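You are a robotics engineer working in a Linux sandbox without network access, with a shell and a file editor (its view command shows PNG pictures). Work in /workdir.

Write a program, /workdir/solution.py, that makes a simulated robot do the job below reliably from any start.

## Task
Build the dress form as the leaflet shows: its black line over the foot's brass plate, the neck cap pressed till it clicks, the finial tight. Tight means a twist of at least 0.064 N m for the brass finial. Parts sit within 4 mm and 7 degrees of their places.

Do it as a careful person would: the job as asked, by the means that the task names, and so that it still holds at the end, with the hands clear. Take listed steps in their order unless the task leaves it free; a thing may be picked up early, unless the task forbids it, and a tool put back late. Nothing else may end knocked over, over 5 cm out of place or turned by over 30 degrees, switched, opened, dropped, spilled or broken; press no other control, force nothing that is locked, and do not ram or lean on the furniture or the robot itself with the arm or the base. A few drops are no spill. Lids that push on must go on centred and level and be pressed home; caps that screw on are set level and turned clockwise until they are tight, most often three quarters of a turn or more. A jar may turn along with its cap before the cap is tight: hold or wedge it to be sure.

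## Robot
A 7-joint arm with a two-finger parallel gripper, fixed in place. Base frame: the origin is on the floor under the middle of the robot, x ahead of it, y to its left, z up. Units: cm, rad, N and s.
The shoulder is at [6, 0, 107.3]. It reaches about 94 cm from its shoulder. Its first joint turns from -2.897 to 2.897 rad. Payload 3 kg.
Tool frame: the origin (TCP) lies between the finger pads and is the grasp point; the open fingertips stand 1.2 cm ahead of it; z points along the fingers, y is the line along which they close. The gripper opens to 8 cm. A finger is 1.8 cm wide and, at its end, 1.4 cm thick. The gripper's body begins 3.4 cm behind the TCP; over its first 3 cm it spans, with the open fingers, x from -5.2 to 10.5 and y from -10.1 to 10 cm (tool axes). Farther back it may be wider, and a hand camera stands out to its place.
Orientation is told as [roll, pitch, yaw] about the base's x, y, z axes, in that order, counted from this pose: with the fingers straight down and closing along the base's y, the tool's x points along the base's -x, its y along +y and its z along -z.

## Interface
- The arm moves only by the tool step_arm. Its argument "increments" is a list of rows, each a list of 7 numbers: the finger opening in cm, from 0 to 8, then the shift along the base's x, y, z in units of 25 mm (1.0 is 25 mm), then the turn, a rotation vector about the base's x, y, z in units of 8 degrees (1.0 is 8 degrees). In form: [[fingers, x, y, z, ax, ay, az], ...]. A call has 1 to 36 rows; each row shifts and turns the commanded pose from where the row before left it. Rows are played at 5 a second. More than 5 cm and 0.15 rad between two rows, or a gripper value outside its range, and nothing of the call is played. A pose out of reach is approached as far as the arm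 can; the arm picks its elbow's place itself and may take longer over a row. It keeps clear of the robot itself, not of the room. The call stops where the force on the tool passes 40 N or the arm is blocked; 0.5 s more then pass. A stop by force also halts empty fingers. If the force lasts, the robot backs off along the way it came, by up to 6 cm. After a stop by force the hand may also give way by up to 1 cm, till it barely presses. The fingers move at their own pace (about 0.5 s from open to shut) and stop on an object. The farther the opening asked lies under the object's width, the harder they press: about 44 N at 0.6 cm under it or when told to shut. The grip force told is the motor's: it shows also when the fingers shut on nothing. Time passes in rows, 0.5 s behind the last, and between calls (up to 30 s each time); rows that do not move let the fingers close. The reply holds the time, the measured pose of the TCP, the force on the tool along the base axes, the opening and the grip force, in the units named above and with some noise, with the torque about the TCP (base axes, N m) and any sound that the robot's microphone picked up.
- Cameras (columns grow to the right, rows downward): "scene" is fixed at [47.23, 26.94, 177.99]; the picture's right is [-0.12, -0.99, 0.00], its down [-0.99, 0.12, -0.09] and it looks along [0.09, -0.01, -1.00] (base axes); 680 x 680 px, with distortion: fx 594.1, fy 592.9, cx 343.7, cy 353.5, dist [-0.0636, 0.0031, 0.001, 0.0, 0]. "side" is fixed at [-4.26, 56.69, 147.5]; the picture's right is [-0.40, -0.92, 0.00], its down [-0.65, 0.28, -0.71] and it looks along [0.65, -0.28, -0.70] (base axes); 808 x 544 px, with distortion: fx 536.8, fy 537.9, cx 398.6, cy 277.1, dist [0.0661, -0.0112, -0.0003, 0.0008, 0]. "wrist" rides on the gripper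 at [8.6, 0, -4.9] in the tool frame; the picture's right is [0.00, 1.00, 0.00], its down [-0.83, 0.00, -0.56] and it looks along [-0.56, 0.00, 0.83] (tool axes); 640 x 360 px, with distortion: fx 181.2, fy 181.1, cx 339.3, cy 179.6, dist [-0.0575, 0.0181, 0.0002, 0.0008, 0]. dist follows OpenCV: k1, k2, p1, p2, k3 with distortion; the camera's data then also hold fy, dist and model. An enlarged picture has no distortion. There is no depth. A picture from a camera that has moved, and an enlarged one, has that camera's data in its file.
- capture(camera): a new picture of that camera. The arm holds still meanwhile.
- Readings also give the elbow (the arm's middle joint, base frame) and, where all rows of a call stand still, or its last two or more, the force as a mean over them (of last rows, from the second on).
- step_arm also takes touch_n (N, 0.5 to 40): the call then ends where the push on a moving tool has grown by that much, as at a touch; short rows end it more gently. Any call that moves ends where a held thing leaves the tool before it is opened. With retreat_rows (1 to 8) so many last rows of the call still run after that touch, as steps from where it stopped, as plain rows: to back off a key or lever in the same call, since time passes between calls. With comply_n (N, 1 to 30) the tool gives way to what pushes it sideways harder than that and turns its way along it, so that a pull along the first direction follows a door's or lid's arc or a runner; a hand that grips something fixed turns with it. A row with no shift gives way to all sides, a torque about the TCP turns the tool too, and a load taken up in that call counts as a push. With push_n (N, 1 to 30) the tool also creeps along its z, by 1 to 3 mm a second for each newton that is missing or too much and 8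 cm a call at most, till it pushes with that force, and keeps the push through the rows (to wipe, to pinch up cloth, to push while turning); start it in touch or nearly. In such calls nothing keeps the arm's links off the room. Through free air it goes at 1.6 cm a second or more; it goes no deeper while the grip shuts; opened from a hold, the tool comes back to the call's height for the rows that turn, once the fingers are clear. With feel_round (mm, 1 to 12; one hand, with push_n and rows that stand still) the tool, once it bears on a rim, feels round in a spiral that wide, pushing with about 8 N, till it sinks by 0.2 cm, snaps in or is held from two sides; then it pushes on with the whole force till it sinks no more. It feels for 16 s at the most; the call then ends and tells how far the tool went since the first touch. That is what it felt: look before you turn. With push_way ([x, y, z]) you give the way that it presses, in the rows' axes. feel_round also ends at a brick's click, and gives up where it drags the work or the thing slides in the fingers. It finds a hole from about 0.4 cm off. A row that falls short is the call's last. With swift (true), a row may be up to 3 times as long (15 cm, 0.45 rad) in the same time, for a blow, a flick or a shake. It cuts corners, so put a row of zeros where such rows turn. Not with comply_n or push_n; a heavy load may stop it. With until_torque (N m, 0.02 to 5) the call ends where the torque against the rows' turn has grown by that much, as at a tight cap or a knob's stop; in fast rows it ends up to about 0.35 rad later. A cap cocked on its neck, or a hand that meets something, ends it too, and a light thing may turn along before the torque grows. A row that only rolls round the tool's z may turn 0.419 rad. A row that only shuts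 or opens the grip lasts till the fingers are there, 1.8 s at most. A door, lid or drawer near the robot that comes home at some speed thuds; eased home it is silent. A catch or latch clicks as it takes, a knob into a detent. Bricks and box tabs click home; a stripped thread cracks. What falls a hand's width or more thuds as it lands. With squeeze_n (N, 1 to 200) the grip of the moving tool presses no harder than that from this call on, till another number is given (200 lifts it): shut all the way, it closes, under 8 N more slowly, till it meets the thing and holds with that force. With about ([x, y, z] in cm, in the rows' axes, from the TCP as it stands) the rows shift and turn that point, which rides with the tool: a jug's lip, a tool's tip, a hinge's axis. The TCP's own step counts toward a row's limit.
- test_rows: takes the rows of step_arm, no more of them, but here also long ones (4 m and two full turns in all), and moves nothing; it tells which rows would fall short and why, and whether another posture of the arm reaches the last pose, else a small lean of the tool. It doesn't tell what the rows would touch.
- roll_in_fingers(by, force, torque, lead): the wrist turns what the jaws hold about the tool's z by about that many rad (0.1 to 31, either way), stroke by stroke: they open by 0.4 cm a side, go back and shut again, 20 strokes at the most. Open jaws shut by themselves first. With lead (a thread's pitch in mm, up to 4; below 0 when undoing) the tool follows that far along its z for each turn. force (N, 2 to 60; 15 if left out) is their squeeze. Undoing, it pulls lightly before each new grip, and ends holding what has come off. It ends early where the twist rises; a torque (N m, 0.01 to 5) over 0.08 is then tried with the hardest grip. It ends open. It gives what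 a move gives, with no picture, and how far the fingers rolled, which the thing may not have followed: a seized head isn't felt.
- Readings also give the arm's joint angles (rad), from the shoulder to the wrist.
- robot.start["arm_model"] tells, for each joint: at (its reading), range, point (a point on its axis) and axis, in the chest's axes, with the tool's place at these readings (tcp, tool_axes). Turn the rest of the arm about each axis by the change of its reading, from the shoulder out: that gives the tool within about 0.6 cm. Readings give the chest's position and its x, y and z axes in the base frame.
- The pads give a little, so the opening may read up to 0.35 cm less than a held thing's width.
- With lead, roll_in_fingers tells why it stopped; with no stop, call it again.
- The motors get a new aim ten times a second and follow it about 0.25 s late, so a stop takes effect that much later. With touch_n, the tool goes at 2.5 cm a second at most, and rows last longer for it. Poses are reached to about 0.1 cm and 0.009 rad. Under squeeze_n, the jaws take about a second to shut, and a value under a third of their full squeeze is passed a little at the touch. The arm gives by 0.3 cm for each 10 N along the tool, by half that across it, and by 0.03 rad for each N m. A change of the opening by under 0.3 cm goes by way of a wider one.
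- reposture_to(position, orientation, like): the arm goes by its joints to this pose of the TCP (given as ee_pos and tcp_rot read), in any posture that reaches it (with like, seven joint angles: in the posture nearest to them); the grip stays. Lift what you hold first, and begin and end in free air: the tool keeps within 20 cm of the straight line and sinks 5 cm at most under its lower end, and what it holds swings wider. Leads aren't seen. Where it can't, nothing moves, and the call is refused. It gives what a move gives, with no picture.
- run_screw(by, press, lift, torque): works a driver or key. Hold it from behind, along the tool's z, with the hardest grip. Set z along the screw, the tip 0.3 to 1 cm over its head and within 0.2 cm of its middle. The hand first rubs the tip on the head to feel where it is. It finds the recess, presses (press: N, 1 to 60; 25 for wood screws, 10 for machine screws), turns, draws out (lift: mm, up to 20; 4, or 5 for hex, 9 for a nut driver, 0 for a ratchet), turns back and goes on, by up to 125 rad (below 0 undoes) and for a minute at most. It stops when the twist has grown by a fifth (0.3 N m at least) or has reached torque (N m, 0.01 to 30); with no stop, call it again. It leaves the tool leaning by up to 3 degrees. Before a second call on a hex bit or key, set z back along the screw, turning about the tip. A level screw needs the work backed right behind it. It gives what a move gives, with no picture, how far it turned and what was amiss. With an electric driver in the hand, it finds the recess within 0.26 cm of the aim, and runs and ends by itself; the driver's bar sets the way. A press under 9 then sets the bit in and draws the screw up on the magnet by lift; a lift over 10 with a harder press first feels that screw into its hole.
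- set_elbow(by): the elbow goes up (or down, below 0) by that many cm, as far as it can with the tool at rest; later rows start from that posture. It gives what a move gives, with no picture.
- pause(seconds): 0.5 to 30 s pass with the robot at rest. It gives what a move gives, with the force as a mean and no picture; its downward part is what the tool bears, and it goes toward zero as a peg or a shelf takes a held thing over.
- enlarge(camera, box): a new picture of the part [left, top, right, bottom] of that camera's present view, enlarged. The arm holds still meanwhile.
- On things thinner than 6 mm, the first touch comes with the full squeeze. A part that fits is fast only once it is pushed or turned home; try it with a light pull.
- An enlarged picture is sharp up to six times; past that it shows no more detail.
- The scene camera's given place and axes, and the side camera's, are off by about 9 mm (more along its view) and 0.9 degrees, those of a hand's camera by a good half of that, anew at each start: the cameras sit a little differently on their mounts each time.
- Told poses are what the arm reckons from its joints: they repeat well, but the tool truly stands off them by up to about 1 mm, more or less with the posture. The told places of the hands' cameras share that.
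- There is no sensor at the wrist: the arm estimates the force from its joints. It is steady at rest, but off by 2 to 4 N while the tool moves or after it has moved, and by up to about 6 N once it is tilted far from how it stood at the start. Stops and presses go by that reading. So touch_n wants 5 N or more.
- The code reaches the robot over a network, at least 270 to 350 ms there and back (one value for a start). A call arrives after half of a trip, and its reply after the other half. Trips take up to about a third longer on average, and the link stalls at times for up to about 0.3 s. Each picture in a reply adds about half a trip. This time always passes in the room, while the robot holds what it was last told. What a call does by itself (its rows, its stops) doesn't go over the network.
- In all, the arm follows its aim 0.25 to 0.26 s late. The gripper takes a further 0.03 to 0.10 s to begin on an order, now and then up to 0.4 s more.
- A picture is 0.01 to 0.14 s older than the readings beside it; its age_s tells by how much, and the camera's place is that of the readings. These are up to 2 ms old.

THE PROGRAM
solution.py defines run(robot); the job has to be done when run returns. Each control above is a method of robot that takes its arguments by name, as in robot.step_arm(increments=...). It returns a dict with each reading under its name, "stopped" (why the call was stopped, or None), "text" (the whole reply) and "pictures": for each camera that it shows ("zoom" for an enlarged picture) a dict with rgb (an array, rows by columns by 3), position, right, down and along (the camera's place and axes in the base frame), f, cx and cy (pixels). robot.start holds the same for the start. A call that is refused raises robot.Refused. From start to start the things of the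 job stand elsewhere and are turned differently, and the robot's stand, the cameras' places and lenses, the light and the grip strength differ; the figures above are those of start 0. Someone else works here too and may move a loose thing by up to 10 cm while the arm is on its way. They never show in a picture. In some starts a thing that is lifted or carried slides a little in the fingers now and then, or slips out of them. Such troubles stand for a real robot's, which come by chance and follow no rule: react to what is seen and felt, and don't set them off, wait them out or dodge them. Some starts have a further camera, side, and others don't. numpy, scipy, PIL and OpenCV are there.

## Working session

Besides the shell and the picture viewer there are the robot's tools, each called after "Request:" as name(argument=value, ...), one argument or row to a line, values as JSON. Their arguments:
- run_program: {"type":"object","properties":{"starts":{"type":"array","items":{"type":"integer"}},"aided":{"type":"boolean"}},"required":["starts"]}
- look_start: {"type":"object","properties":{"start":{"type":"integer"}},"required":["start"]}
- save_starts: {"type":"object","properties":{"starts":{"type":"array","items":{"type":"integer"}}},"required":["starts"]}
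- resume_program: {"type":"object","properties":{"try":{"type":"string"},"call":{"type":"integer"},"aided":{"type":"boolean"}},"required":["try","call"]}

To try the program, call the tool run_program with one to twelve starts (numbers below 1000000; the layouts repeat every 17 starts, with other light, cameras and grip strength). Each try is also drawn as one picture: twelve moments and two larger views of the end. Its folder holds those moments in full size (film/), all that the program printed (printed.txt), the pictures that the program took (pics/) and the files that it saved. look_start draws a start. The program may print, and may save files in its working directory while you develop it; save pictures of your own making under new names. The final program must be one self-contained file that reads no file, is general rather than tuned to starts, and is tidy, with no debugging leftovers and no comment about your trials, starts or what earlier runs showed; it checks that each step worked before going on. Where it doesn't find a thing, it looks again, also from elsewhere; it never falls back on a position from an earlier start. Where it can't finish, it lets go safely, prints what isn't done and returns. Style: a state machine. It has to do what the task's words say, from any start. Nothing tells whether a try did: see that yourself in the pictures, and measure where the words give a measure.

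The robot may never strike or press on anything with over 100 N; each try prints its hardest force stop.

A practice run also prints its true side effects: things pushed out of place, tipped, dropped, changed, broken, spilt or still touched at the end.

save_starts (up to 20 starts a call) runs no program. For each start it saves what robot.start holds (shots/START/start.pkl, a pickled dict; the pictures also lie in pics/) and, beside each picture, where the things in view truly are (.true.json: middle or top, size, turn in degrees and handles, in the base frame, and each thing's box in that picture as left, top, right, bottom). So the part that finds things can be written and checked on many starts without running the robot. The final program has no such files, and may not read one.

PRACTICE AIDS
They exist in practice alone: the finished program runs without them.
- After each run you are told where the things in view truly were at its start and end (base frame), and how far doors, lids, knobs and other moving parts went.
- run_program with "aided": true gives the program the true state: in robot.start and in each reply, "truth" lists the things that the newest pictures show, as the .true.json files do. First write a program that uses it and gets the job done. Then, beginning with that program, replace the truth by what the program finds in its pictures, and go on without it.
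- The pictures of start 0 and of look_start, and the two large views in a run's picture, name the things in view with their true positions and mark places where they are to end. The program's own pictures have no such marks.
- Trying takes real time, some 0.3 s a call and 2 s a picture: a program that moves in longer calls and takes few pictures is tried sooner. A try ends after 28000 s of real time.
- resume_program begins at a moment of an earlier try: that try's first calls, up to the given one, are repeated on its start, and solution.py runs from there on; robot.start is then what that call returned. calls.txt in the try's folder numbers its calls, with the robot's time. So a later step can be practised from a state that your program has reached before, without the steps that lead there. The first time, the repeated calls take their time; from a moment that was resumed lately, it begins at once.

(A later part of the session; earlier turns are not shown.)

Request:
run_program(
  starts=[600,601,602,603,604,605,606,607,608,609,610,611],
  aided=true,
)

```text
start 600: the program ran to its end; ended at 1208 s after 537 calls; force stops 0; side effects: none; picture: runs/039_start600/film.png
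truly, at the start (base frame, cm): dress form foot middle [51.1, 41.1, 75.2], turned 160.0 degrees; pin cushion middle [42.6, 26.7, 74.9], turned 156.0 degrees; turned post middle [33.0, 48.6, 79.6], turned -45.0 degrees; oval plate middle [25.3, 31.7, 75.9], turned 129.0 degrees; hip section middle [82.9, 20.0, 78.1], turned 2.0 degrees; waist section middle [7.2, 52.9, 78.0], turned 63.0 degrees; bust section middle [55.7, 17.8, 77.9], turned 161.0 degrees; shoulder section middle [35.4, 64.9, 78.1], turned 145.0 degrees; neck cap middle [58.4, -3.9, 75.1], turned 64.0 degrees; brass finial middle [35.5, 23.8, 75.4], turned -73.0 degrees; dress form parts board middle [27.4, 54.2, 75.2], turned -45.0 degrees; dress form leaflet middle [66.9, 53.2, 87.3], turned -43.0 degrees; dress form parts board middle [63.5, 16.4, 74.4], turned -40.0 degrees
truly, at the end (base frame, cm): dress form foot middle [51.1, 41.1, 75.2], turned 160.0 degrees; pin cushion middle [51.1, 41.1, 77.3], turned 16.0 degrees; turned post middle [51.1, 41.1, 79.5], turned 162.0 degrees; oval plate middle [51.2, 41.1, 84.0], turned -19.0 degrees; hip section middle [51.1, 40.9, 86.9], turned 159.0 degrees; waist section middle [51.1, 41.0, 91.6], turned 160.0 degrees; bust section middle [51.3, 41.4, 96.0], turned 162.0 degrees; shoulder section middle [51.2, 41.1, 100.4], turned 162.0 degrees; neck cap middle [51.2, 41.0, 104.0], turned -45.0 degrees; brass finial middle [51.2, 41.0, 105.7], turned -91.0 degrees
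shoulder section, carry: the arm was stopped: FORCED DROP
finial, carry: the arm was stopped: FORCED DROP
finial, inspect: it is not where it was thought to be
The dress form is built.
real 1499 s, clock 1208, calls 537

start 601: the program ran to its end; ended at 1246 s after 658 calls; force stops 0; side effects: form cap on the floor; picture: runs/039_start601/film.png
truly, at the start (base frame, cm): dress form foot middle [58.5, 36.3, 75.2], turned 59.0 degrees; pin cushion middle [40.7, 59.7, 75.7], turned 1.0 degrees; turned post middle [43.6, 45.0, 79.6], turned -45.0 degrees; oval plate middle [34.7, 34.0, 76.2], turned 166.0 degrees; hip section middle [58.5, 5.8, 77.8], turned -36.0 degrees; waist section middle [48.5, 52.9, 78.1], turned 57.0 degrees; bust section middle [45.4, 19.8, 77.1], turned 11.0 degrees; shoulder section middle [42.2, 70.6, 77.7], turned -43.0 degrees; neck cap middle [84.8, 4.1, 75.9], turned 155.0 degrees; brass finial middle [74.8, 31.9, 76.2], turned -123.0 degrees
truly, at the end (base frame, cm): dress form foot middle [58.5, 36.3, 75.2], turned 59.0 degrees; pin cushion middle [58.5, 36.3, 77.3], turned 75.0 degrees; turned post middle [58.4, 36.3, 79.5], turned -121.0 degrees; oval plate middle [58.5, 36.3, 84.0], turned 59.0 degrees; hip section middle [58.3, 36.4, 86.9], turned 58.0 degrees; waist section middle [58.5, 36.3, 91.6], turned 59.0 degrees; bust section middle [58.8, 36.1, 96.0], turned 59.0 degrees; shoulder section middle [58.5, 36.2, 100.4], turned 59.0 degrees; neck cap middle [53.4, -35.1, 1.0], turned 47.0 degrees; brass finial middle [26.8, 50.7, 76.2], turned -108.0 degrees
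neck cap, carry: the arm was stopped: stopped in row 13: the held thing left the tool; the commanded pose is now the measured one
neck cap, inspect: it is not where it was thought to be
neck cap, inspect: it is not where it was thought to be
neck cap, inspect: it is not where it was thought to be
neck cap, inspect: it is not where it was thought to be
neck cap, inspect: it is not where it was thought to be
neck cap, inspect: it is not where it was thought to be
neck cap, seek: no clear way
Not done: the neck cap, the finial, the check of the black line over the brass plate
real 1419 s, clock 1246, calls 658

start 602: the program ran to its end; ended at 1264 s after 581 calls; force stops 0; side effects: none; picture: runs/039_start602/film.png
truly, at the start (base frame, cm): dress form foot middle [63.1, 30.3, 75.2], turned 158.0 degrees; pin cushion middle [37.5, 24.9, 74.9], turned 14.0 degrees; turned post middle [47.2, 41.5, 79.6], turned -45.0 degrees; oval plate middle [23.8, 49.6, 76.2], turned 28.0 degrees; hip section middle [82.7, 17.9, 78.2], turned -3.0 degrees; waist section middle [55.8, 43.7, 78.1], turned 139.0 degrees; bust section middle [79.0, 1.3, 77.9], turned -70.0 degrees; shoulder section middle [34.4, 41.3, 78.1], turned -168.0 degrees; neck cap middle [56.0, 15.3, 75.1], turned -58.0 degrees; brass finial middle [66.8, 1.8, 76.2], turned -135.0 degrees; dress form parts board middle [79.3, 9.3, 74.4], turned -45.0 degrees
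truly, at the end (base frame, cm): dress form foot middle [63.1, 30.3, 75.2], turned 158.0 degrees; pin cushion middle [63.1, 30.4, 77.3], turned -29.0 degrees; turned post middle [63.1, 30.3, 79.5], turned 157.0 degrees; oval plate middle [63.0, 30.3, 84.0], turned 158.0 degrees; hip section middle [62.9, 30.1, 86.9], turned 157.0 degrees; waist section middle [62.9, 30.2, 91.6], turned 157.0 degrees; bust section middle [63.1, 30.6, 96.0], turned 158.0 degrees; shoulder section middle [62.9, 30.4, 100.4], turned 158.0 degrees; neck cap middle [62.9, 30.2, 104.0], turned -49.0 degrees; brass finial middle [62.9, 30.2, 105.7], turned -124.0 degrees
pin cushion, carry: the arm was stopped: stopped in row 12: the held thing left the tool; the commanded pose is now the measured one
pin cushion, carry: it has left the fingers
waist section, carry: the arm was stopped: FORCED DROP
shoulder section, carry: the arm was stopped: FORCED DROP
neck cap, carry: the arm was stopped: FORCED DROP
The dress form is built.
real 1578 s, clock 1264, calls 581

start 603: the program ran to its end; ended at 1282 s after 587 calls; force stops 0; side effects: none; picture: runs/039_start603/film.png
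truly, at the start (base frame, cm): dress form foot middle [41.2, 40.7, 75.2], turned -36.0 degrees; pin cushion middle [27.6, 60.7, 75.7], turned -102.0 degrees; turned post middle [36.6, 59.2, 79.6], turned -45.0 degrees; oval plate middle [10.9, 63.4, 76.2], turned 174.0 degrees; hip section middle [81.8, 18.8, 78.0], turned -123.0 degrees; waist section middle [22.2, 70.0, 78.1], turned 83.0 degrees; bust section middle [61.3, 24.4, 77.9], turned 83.0 degrees; shoulder section middle [43.9, 67.5, 78.1], turned 131.0 degrees; neck cap middle [55.3, 52.5, 75.1], turned 39.0 degrees; brass finial middle [70.5, 40.0, 76.2], turned -1.0 degrees; dress form parts board middle [67.0, 25.0, 74.4], turned -36.0 degrees
truly, at the end (base frame, cm): dress form foot middle [41.2, 40.7, 75.2], turned -36.0 degrees; pin cushion middle [41.3, 40.8, 77.3], turned -168.0 degrees; turned post middle [41.2, 40.8, 79.5], turned 144.0 degrees; oval plate middle [41.2, 40.8, 84.0], turned -35.0 degrees; hip section middle [41.3, 41.0, 86.9], turned -37.0 degrees; waist section middle [41.2, 40.9, 91.6], turned -36.0 degrees; bust section middle [41.0, 40.5, 96.0], turned -34.0 degrees; shoulder section middle [41.1, 40.8, 100.4], turned -34.0 degrees; neck cap middle [41.2, 40.9, 104.2], turned 53.0 degrees; brass finial middle [41.2, 40.9, 105.8], turned 25.0 degrees
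neck cap, carry: the arm was stopped: FORCED DROP
hip section, carry: the arm was stopped: FORCED DROP
hip section, carry: the arm was stopped: stopped in row 9: the held thing left the tool; the commanded pose is now the measured one
bust section, seat: it did not go onto its seat
shoulder section, carry: the arm was stopped: FORCED DROP
The dress form is built.
real 1541 s, clock 1282, calls 587

start 604: the program ran to its end; ended at 1100 s after 522 calls; force stops 0; side effects: none; picture: runs/039_start604/film.png
truly, at the start (base frame, cm): dress form foot middle [50.8, 26.7, 75.2], turned 55.0 degrees; pin cushion middle [53.0, 50.9, 75.7], turned -59.0 degrees; turned post middle [43.2, 45.3, 79.6], turned -47.0 degrees; oval plate middle [33.9, 51.1, 76.2], turned 121.0 degrees; hip section middle [87.2, 12.3, 78.2], turned 99.0 degrees; waist section middle [29.2, 64.7, 77.9], turned 105.0 degrees; bust section middle [65.6, 21.6, 77.9], turned -46.0 degrees; shoulder section middle [18.8, 50.2, 78.1], turned -80.0 degrees; neck cap middle [64.5, -2.0, 75.7], turned -160.0 degrees; brass finial middle [76.4, -3.2, 76.2], turned -31.0 degrees; dress form parts board middle [37.8, 51.2, 75.2], turned -47.0 degrees
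truly, at the end (base frame, cm): dress form foot middle [50.8, 26.7, 75.2], turned 55.0 degrees; pin cushion middle [50.8, 26.6, 77.3], turned -33.0 degrees; turned post middle [50.8, 26.6, 79.5], turned -123.0 degrees; oval plate middle [50.8, 26.6, 84.0], turned 57.0 degrees; hip section middle [50.6, 26.7, 86.9], turned 55.0 degrees; waist section middle [50.8, 26.6, 91.6], turned 53.0 degrees; bust section middle [51.1, 26.4, 96.0], turned 55.0 degrees; shoulder section middle [50.9, 26.6, 100.4], turned 53.0 degrees; neck cap middle [50.8, 26.6, 104.0], turned -7.0 degrees; brass finial middle [50.8, 26.6, 105.7], turned -143.0 degrees
pin cushion, grasp: it is no longer where it was measured
bust section, carry: the arm was stopped: FORCED DROP
shoulder section, carry: the arm was stopped: FORCED DROP
The dress form is built.
real 1338 s, clock 1100, calls 522

start 605: the program ran to its end; ended at 1087 s after 467 calls; force stops 0; side effects: none; picture: runs/039_start605/film.png
truly, at the start (base frame, cm): dress form foot middle [50.5, 40.8, 75.2], turned -72.0 degrees; pin cushion middle [16.4, 64.5, 75.6], turned 102.0 degrees; turned post middle [33.0, 48.6, 79.6], turned -45.0 degrees; oval plate middle [39.4, 69.3, 75.4], turned 146.0 degrees; hip section middle [79.3, 17.6, 78.2], turned -51.0 degrees; waist section middle [25.1, 40.9, 78.1], turned -96.0 degrees; bust section middle [43.3, 23.8, 77.1], turned -136.0 degrees; shoulder section middle [25.4, 72.0, 78.1], turned 69.0 degrees; neck cap middle [60.8, 0.4, 75.9], turned -91.0 degrees; brass finial middle [63.2, 28.5, 76.2], turned -6.0 degrees; dress form parts board middle [27.4, 54.2, 75.2], turned -45.0 degrees
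truly, at the end (base frame, cm): dress form foot middle [50.5, 40.8, 75.2], turned -72.0 degrees; pin cushion middle [50.6, 40.9, 77.3], turned -11.0 degrees; turned post middle [50.4, 40.8, 79.5], turned -72.0 degrees; oval plate middle [50.4, 40.8, 84.0], turned -70.0 degrees; hip section middle [50.6, 40.9, 86.9], turned -72.0 degrees; waist section middle [50.4, 40.8, 91.6], turned -72.0 degrees; bust section middle [50.0, 40.7, 96.0], turned -71.0 degrees; shoulder section middle [50.3, 40.8, 100.4], turned -71.0 degrees; neck cap middle [50.4, 40.9, 104.0], turned -146.0 degrees; brass finial middle [50.4, 40.9, 105.7], turned 42.0 degrees
shoulder section, carry: the arm was stopped: FORCED DROP
finial, carry: the arm was stopped: FORCED DROP
The dress form is built.
real 1361 s, clock 1087, calls 467

start 606: the program ran to its end; ended at 1018 s after 436 calls; force stops 0; side effects: none; picture: runs/039_start606/film.png
truly, at the start (base frame, cm): dress form foot middle [57.7, 28.1, 75.2], turned 155.0 degrees; pin cushion middle [44.5, 59.0, 75.7], turned -44.0 degrees; turned post middle [47.2, 41.5, 79.6], turned -45.0 degrees; oval plate middle [27.8, 47.6, 76.2], turned 158.0 degrees; hip section middle [74.8, 19.8, 78.2], turned 99.0 degrees; waist section middle [34.6, 62.2, 77.9], turned -110.0 degrees; bust section middle [45.9, 18.5, 77.1], turned 132.0 degrees; shoulder section middle [51.3, 49.4, 78.1], turned -21.0 degrees; neck cap middle [73.3, 8.6, 75.9], turned 23.0 degrees; brass finial middle [56.3, 8.7, 75.4], turned 31.0 degrees; dress form parts board middle [41.5, 47.2, 75.2], turned -45.0 degrees
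truly, at the end (base frame, cm): dress form foot middle [57.7, 28.1, 75.2], turned 155.0 degrees; pin cushion middle [57.7, 28.2, 77.3], turned 37.0 degrees; turned post middle [57.7, 28.1, 79.5], turned -24.0 degrees; oval plate middle [57.7, 28.0, 84.0], turned 157.0 degrees; hip section middle [57.6, 27.9, 86.9], turned 155.0 degrees; waist section middle [57.7, 28.0, 91.6], turned 156.0 degrees; bust section middle [57.9, 28.3, 96.0], turned 156.0 degrees; shoulder section middle [57.7, 28.1, 100.4], turned 156.0 degrees; neck cap middle [57.7, 28.0, 104.0], turned 89.0 degrees; brass finial middle [57.7, 28.0, 105.7], turned 67.0 degrees
neck cap, grasp: it is no longer where it was measured
neck cap, inspect: it is not where it was thought to be
The dress form is built.
real 1303 s, clock 1018, calls 436

start 607: the program ran to its end; ended at 1083 s after 486 calls; force stops 0; side effects: none; picture: runs/039_start607/film.png
truly, at the start (base frame, cm): dress form foot middle [58.3, 29.3, 75.2], turned -85.0 degrees; pin cushion middle [53.5, 3.8, 75.3], turned -158.0 degrees; turned post middle [43.6, 38.0, 79.6], turned -45.0 degrees; oval plate middle [24.1, 32.6, 75.9], turned 160.0 degrees; hip section middle [82.6, -1.6, 78.2], turned -18.0 degrees; waist section middle [32.0, 38.4, 78.1], turned -50.0 degrees; bust section middle [74.7, 20.3, 77.9], turned 147.0 degrees; shoulder section middle [50.7, 59.8, 77.3], turned -162.0 degrees; neck cap middle [42.2, 19.1, 75.1], turned -64.0 degrees; brass finial middle [50.4, 12.9, 75.4], turned -122.0 degrees; dress form parts board middle [38.0, 43.6, 75.2], turned -45.0 degrees; dress form leaflet middle [77.2, 42.3, 87.3], turned -46.0 degrees
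truly, at the end (base frame, cm): dress form foot middle [58.3, 29.3, 75.2], turned -85.0 degrees; pin cushion middle [58.3, 29.3, 77.3], turned -157.0 degrees; turned post middle [58.3, 29.3, 79.5], turned 95.0 degrees; oval plate middle [58.3, 29.3, 84.0], turned 94.0 degrees; hip section middle [58.5, 29.3, 86.9], turned -88.0 degrees; waist section middle [58.4, 29.3, 91.6], turned -87.0 degrees; bust section middle [57.9, 29.2, 96.0], turned -85.0 degrees; shoulder section middle [58.1, 29.2, 100.4], turned -85.0 degrees; neck cap middle [58.3, 29.2, 104.0], turned 156.0 degrees; brass finial middle [58.3, 29.2, 105.7], turned 138.0 degrees
waist section, carry: the arm was stopped: FORCED DROP
neck cap, carry: the arm was stopped: FORCED DROP
The dress form is built.
real 1334 s, clock 1083, calls 486

start 608: the program ran to its end; ended at 1242 s after 589 calls; force stops 0; side effects: none; picture: runs/039_start608/film.png
truly, at the start (base frame, cm): dress form foot middle [39.8, 22.4, 75.2], turned 173.0 degrees; pin cushion middle [22.9, 28.9, 75.4], turned -153.0 degrees; turned post middle [33.0, 41.5, 79.6], turned -45.0 degrees; oval plate middle [10.4, 51.4, 76.2], turned 53.0 degrees; hip section middle [63.0, 23.4, 78.2], turned 49.0 degrees; waist section middle [31.0, 51.1, 78.1], turned 169.0 degrees; bust section middle [47.4, 36.0, 77.1], turned 123.0 degrees; shoulder section middle [38.3, 63.8, 77.3], turned -151.0 degrees; neck cap middle [75.9, 11.1, 75.9], turned 84.0 degrees; brass finial middle [89.0, 12.3, 75.4], turned 160.0 degrees; dress form parts board middle [27.4, 47.2, 75.2], turned -45.0 degrees
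truly, at the end (base frame, cm): dress form foot middle [39.8, 22.4, 75.2], turned 173.0 degrees; pin cushion middle [39.7, 22.3, 77.3], turned -158.0 degrees; turned post middle [39.7, 22.4, 79.5], turned 175.0 degrees; oval plate middle [39.7, 22.3, 84.0], turned 176.0 degrees; hip section middle [39.7, 22.1, 86.9], turned 176.0 degrees; waist section middle [39.7, 22.2, 91.6], turned 176.0 degrees; bust section middle [39.7, 22.7, 96.0], turned 175.0 degrees; shoulder section middle [39.7, 22.5, 100.4], turned 174.0 degrees; neck cap middle [39.6, 22.3, 104.0], turned 64.0 degrees; brass finial middle [39.6, 22.3, 105.7], turned -37.0 degrees
hip section, carry: the arm was stopped: FORCED DROP
shoulder section, carry: the arm was stopped: FORCED DROP
The dress form is built.
real 1482 s, clock 1242, calls 589

start 609: the program ran to its end; ended at 953 s after 374 calls; force stops 0; side effects: none; picture: runs/039_start609/film.png
truly, at the start (base frame, cm): dress form foot middle [59.6, 41.0, 75.2], turned -112.0 degrees; pin cushion middle [34.0, 45.9, 75.7], turned -154.0 degrees; turned post middle [43.8, 52.0, 79.6], turned -39.0 degrees; oval plate middle [48.5, 33.2, 75.4], turned -34.0 degrees; hip section middle [64.2, 9.2, 78.1], turned -143.0 degrees; waist section middle [37.8, 75.1, 78.1], turned -30.0 degrees; bust section middle [69.5, 30.3, 77.9], turned 137.0 degrees; shoulder section middle [44.8, 64.4, 78.1], turned -144.0 degrees; neck cap middle [77.5, 10.4, 75.9], turned -77.0 degrees; brass finial middle [49.8, 22.5, 75.4], turned 31.0 degrees
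truly, at the end (base frame, cm): dress form foot middle [59.6, 41.0, 75.2], turned -112.0 degrees; pin cushion middle [59.6, 41.0, 77.3], turned 94.0 degrees; turned post middle [59.6, 40.9, 79.5], turned 68.0 degrees; oval plate middle [59.6, 40.9, 84.0], turned -113.0 degrees; hip section middle [59.8, 40.8, 86.9], turned -113.0 degrees; waist section middle [48.6, 74.2, 76.4], turned -45.0 degrees; bust section middle [69.5, 30.3, 77.9], turned 137.0 degrees; shoulder section middle [44.8, 64.4, 78.1], turned -145.0 degrees; neck cap middle [77.5, 10.4, 75.9], turned -77.0 degrees; brass finial middle [49.8, 22.5, 75.4], turned 31.0 degrees
post, carry: the arm was stopped: FORCED DROP
waist section, carry: the arm was stopped: FORCED DROP
Not done: the waist section, the bust section, the shoulder section, the neck cap, the finial, the check of the black line over the brass plate
real 1285 s, clock 953, calls 374

start 610: the program ran to its end; ended at 1190 s after 562 calls; force stops 0; side effects: none; picture: runs/039_start610/film.png
truly, at the start (base frame, cm): dress form foot middle [45.2, 36.4, 75.2], turned -127.0 degrees; pin cushion middle [37.9, 25.6, 74.9], turned 42.0 degrees; turned post middle [36.9, 51.9, 79.6], turned -47.0 degrees; oval plate middle [16.7, 62.2, 76.2], turned 46.0 degrees; hip section middle [63.0, 2.9, 78.0], turned -114.0 degrees; waist section middle [25.5, 43.9, 78.1], turned -121.0 degrees; bust section middle [70.9, 31.5, 77.9], turned 170.0 degrees; shoulder section middle [30.9, 63.7, 78.1], turned -12.0 degrees; neck cap middle [57.1, 42.0, 75.1], turned 40.0 degrees; brass finial middle [43.0, 21.2, 75.4], turned 177.0 degrees; dress form parts board middle [31.4, 57.8, 75.2], turned -47.0 degrees
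truly, at the end (base frame, cm): dress form foot middle [45.2, 36.4, 75.2], turned -127.0 degrees; pin cushion middle [45.3, 36.3, 77.3], turned -101.0 degrees; turned post middle [45.2, 36.5, 79.5], turned -126.0 degrees; oval plate middle [45.2, 36.4, 84.0], turned 54.0 degrees; hip section middle [45.3, 36.3, 86.9], turned -127.0 degrees; waist section middle [45.2, 36.4, 91.6], turned -129.0 degrees; bust section middle [44.9, 36.7, 96.0], turned -127.0 degrees; shoulder section middle [45.1, 36.5, 100.4], turned -126.0 degrees; neck cap middle [45.2, 36.5, 104.0], turned -11.0 degrees; brass finial middle [45.2, 36.5, 105.7], turned -100.0 degrees
post, carry: the arm was stopped: FORCED DROP
waist section, carry: the arm was stopped: FORCED DROP
The dress form is built.
real 1425 s, clock 1190, calls 562

start 611: the program ran to its end; ended at 954 s after 425 calls; force stops 0; side effects: none; picture: runs/039_start611/film.png
truly, at the start (base frame, cm): dress form foot middle [58.4, 26.2, 75.2], turned 73.0 degrees; pin cushion middle [33.1, 39.3, 75.7], turned -164.0 degrees; turned post middle [47.2, 41.5, 79.6], turned -45.0 degrees; oval plate middle [54.7, 40.5, 76.2], turned 53.0 degrees; hip section middle [84.6, 7.9, 78.2], turned -132.0 degrees; waist section middle [33.6, 54.2, 78.1], turned -77.0 degrees; bust section middle [50.5, 14.5, 77.1], turned -63.0 degrees; shoulder section middle [50.0, 61.1, 77.9], turned 13.0 degrees; neck cap middle [75.4, -4.9, 75.9], turned -59.0 degrees; brass finial middle [59.1, -1.3, 75.1], turned -48.0 degrees
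truly, at the end (base frame, cm): dress form foot middle [58.4, 26.2, 75.2], turned 73.0 degrees; pin cushion middle [58.4, 26.2, 77.3], turned 103.0 degrees; turned post middle [58.4, 26.2, 79.5], turned -108.0 degrees; oval plate middle [58.4, 26.2, 84.0], turned 74.0 degrees; hip section middle [58.2, 26.2, 86.9], turned 76.0 degrees; waist section middle [58.3, 26.2, 91.6], turned 76.0 degrees; bust section middle [58.7, 26.0, 96.0], turned 75.0 degrees; shoulder section middle [58.5, 26.1, 100.4], turned 75.0 degrees; neck cap middle [58.3, 26.1, 104.0], turned 166.0 degrees; brass finial middle [58.3, 26.1, 105.7], turned -27.0 degrees
The dress form is built.
real 1218 s, clock 954, calls 425
```

```bash
cd /workdir && ls && wc -l src/*.py && cat mk.sh && tail -60 runs/039_start609/log.txt
```

```text
b1.pkl
b2.pkl
bundle.py
core.py
data.py
devlib.py
devv.py
e1.py
e2.py
e3.py
ed.py
exp1.py
exp2.py
exp3.py
exp4.py
exp5.py
exp6.py
exp7.py
final_033.py
mk.sh
mont.py
mshots.py
o1.txt
o2.txt
old_dev.py
ov.py
ov2.py
ovset.py
pics
qs.py
rect.py
rep.py
runs
shapes0.py
shots
solution.py
src
src_bak1
src_bak2
src_bak3
src_bak4
src_bak5
src_bak6
src_bak7
src_bak8
start0
t0.py
t1.py
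t10.py
t11.py
t12.py
t13.py
t14.py
t15.py
t16.py
t17.py
t18.py
t19.pkl
t19.py
t2.py
t20.py
t21.py
t22.py
t23.py
t24.py
t25.py
t26.py
t27.py
t28.py
t3.py
t30.py
t31.py
t32.py
t33.py
t34.py
t35.py
t36.py
t37.py
t38.py
t39.py
t4.py
t40.py
t41.py
t42.py
t43.py
t44.py
t45.py
t46.py
t47.py
t48.py
t49.py
t5.py
t6.py
t7.py
t8.py
t9.py
t_b1.py
t_b2.py
t_fit0.py
top_truth.pkl
v
viz.py
vw.py
worlds.pkl
   100 src/a_head.py
   143 src/b_solids.py
   156 src/c_parts.py
   173 src/d_fit.py
   298 src/e_find.py
   371 src/f_plan.py
   154 src/g_hand.py
   603 src/h_states.py
   120 src/z_dev.py
  2118 total
cd /workdir; cat src/[a-y]_*.py > core.py
if [ "$1" = dev ]; then cat core.py src/z_dev.py > solution.py; fi
if [ "$1" = final ]; then cp core.py solution.py; fi
if [ "$1" = resume ]; then python - "$2" "$3" <<'EOP'
import sys,pickle,base64
st=pickle.load(open('runs/%s/dev.pkl'%sys.argv[1],'rb'))[1]; c=int(sys.argv[2])
open('solution.py','w').write(open('core.py').read()+open('src/z_dev.py').read().replace('#RESUME','_RESUME=(%d,%r)'%(c,base64.b64encode(st[c]).decode())))
EOP
fi
if [ "$1" = drops ]; then cat core.py src/z_dev.py | sed "s/^#DROPS/_DROPS=$2/" > solution.py; fi
== #340 t=795 real 1088 CHOOSE waist section  j3 0.03 dq 0.03 
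== #340 t=795 real 1088 INSPECT waist section  j3 0.03 dq 0.03 
   recognise waist section 0.92 [0.92] moved [-0.01  0.   -0.04] err [-0.01  0.03 -0.04] yaw -0.1 tilt 96.1/96 cpu 2.5
   rightway 1.74 err [-0.01  0.03 -0.04] yaw -0.1 tilt 96.1/96
   recognise waist section 0.87 [0.91 0.82] moved [ 0.02 -0.01  0.04] err [ 0.02  0.01 -0.01] yaw -0.2 tilt 96.2/96 cpu 4.0
   rightway 2.76 err [ 0.02  0.01 -0.01] yaw -0.2 tilt 96.2/96
== #345 t=816 real 1109 PLAN waist section  j3 -0.02 dq 0.01 
== #345 t=816 real 1109 SWEEP waist section  j3 -0.02 dq 0.01 
== #345 t=816 real 1114 MAKE_ROOM waist section  j3 -0.02 dq 0.01 
== #345 t=816 real 1118 CHOOSE waist section  j3 -0.02 dq 0.01 
== #345 t=816 real 1118 INSPECT waist section  j3 -0.02 dq 0.01 
   recognise waist section 0.94 [0.94] moved [-0.02  0.02  0.01] err [0.   0.03 0.  ] yaw -0.4 tilt 96.2/96 cpu 2.4
   rightway 1.80 err [0.   0.03 0.  ] yaw -0.4 tilt 96.2/96
   recognise waist section 0.93 [0.93 0.93] moved [ 0.02 -0.   -0.03] err [ 0.02  0.03 -0.02] yaw -0.3 tilt 96.2/96 cpu 4.4
   rightway 2.89 err [ 0.02  0.03 -0.02] yaw -0.3 tilt 96.2/96
== #351 t=839 real 1139 PLAN waist section  j3 0.04 dq 0.04 
== #351 t=839 real 1139 SWEEP waist section  j3 0.04 dq 0.04 
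== #351 t=839 real 1145 MAKE_ROOM waist section  j3 0.04 dq 0.04 
== #351 t=839 real 1148 CHOOSE waist section  j3 0.04 dq 0.04 
== #351 t=839 real 1148 INSPECT waist section  j3 0.04 dq 0.04 
   recognise waist section 0.94 [0.94] moved [-0.02 -0.   -0.03] err [-0.    0.03 -0.05] yaw -0.0 tilt 96.1/96 cpu 2.9
   rightway 1.80 err [-0.    0.03 -0.05] yaw -0.0 tilt 96.1/96
   recognise waist section 0.89 [0.91 0.87] moved [0.02 0.01 0.02] err [ 0.02  0.03 -0.03] yaw -0.2 tilt 96.3/96 cpu 4.3
   rightway 2.83 err [ 0.02  0.03 -0.03] yaw -0.2 tilt 96.3/96
== #356 t=862 real 1169 PLAN waist section  j3 -0.01 dq 0.00 
== #356 t=862 real 1169 SWEEP waist section  j3 -0.01 dq 0.00 
== #356 t=862 real 1176 MAKE_ROOM waist section  j3 -0.01 dq 0.00 
== #356 t=862 real 1178 CHOOSE waist section  j3 -0.01 dq 0.00 
== #356 t=862 real 1178 INSPECT waist section  j3 -0.01 dq 0.00 
   recognise waist section 0.93 [0.93] moved [-0.01 -0.    0.02] err [ 0.01  0.03 -0.01] yaw -0.5 tilt 96.2/96 cpu 2.8
   rightway 1.78 err [ 0.01  0.03 -0.01] yaw -0.5 tilt 96.2/96
   recognise waist section 0.93 [0.93 0.92] moved [-0.02 -0.    0.01] err [-0.01  0.03  0.  ] yaw -0.4 tilt 96.1/96 cpu 4.8
   rightway 2.83 err [-0.01  0.03  0.  ] yaw -0.4 tilt 96.1/96
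== #362 t=885 real 1200 PLAN waist section  j3 0.02 dq 0.02 
== #362 t=885 real 1201 SWEEP waist section  j3 0.02 dq 0.02 
== #362 t=885 real 1207 MAKE_ROOM waist section  j3 0.02 dq 0.02 
== #362 t=885 real 1209 CHOOSE waist section  j3 0.02 dq 0.02 
== #362 t=885 real 1209 INSPECT waist section  j3 0.02 dq 0.02 
   recognise waist section 0.93 [0.93] moved [ 0.02  0.02 -0.05] err [ 0.01  0.05 -0.05] yaw -0.3 tilt 96.1/96 cpu 2.9
   rightway 1.77 err [ 0.01  0.05 -0.05] yaw -0.3 tilt 96.1/96
   recognise waist section 0.92 [0.93 0.92] moved [ 0.01 -0.    0.02] err [ 0.02  0.04 -0.03] yaw -0.3 tilt 96.2/96 cpu 4.8
   rightway 2.85 err [ 0.02  0.04 -0.03] yaw -0.3 tilt 96.2/96
== #367 t=909 real 1231 PLAN waist section  j3 -0.01 dq 0.00 
== #367 t=909 real 1232 SWEEP waist section  j3 -0.01 dq 0.00 
== #367 t=909 real 1238 MAKE_ROOM waist section  j3 -0.01 dq 0.00 
== #367 t=909 real 1240 CHOOSE waist section  j3 -0.01 dq 0.00 
== #367 t=909 real 1240 INSPECT waist section  j3 -0.01 dq 0.00 
   recognise waist section 0.93 [0.93] moved [-0.01  0.01  0.02] err [ 0.01  0.04 -0.01] yaw -0.5 tilt 96.2/96 cpu 2.8
   rightway 1.77 err [ 0.01  0.04 -0.01] yaw -0.5 tilt 96.2/96
   recognise waist section 0.93 [0.93 0.93] moved [-0.01 -0.01 -0.  ] err [ 0.    0.04 -0.01] yaw -0.3 tilt 96.2/96 cpu 4.5
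   rightway 2.84 err [ 0.    0.04 -0.01] yaw -0.3 tilt 96.2/96
== #373 t=934 real 1263 PLAN waist section  j3 0.05 dq 0.05 
== #373 t=934 real 1264 SWEEP waist section  j3 0.05 dq 0.05 
== #373 t=934 real 1271 MAKE_ROOM waist section  j3 0.05 dq 0.05 
== #373 t=934 real 1274 CHOOSE waist section  j3 0.05 dq 0.05 
== #373 t=934 real 1274 INSPECT waist section  j3 0.05 dq 0.05 
== #373 t=934 real 1274 GIVE_UP waist section  j3 0.05 dq 0.05 
PRINT Not done: the waist section, the bust section, the shoulder section, the neck cap, the finial, the check of the black line over the brass plate
== #373 t=934 real 1274 FINISH waist section  j3 0.05 dq 0.05 
TRUE yaws [('foot', 0), ('post', 0), ('oval', -1), ('hip ', -1), ('wais', 67), ('bust', -111), ('shou', -33)]
```

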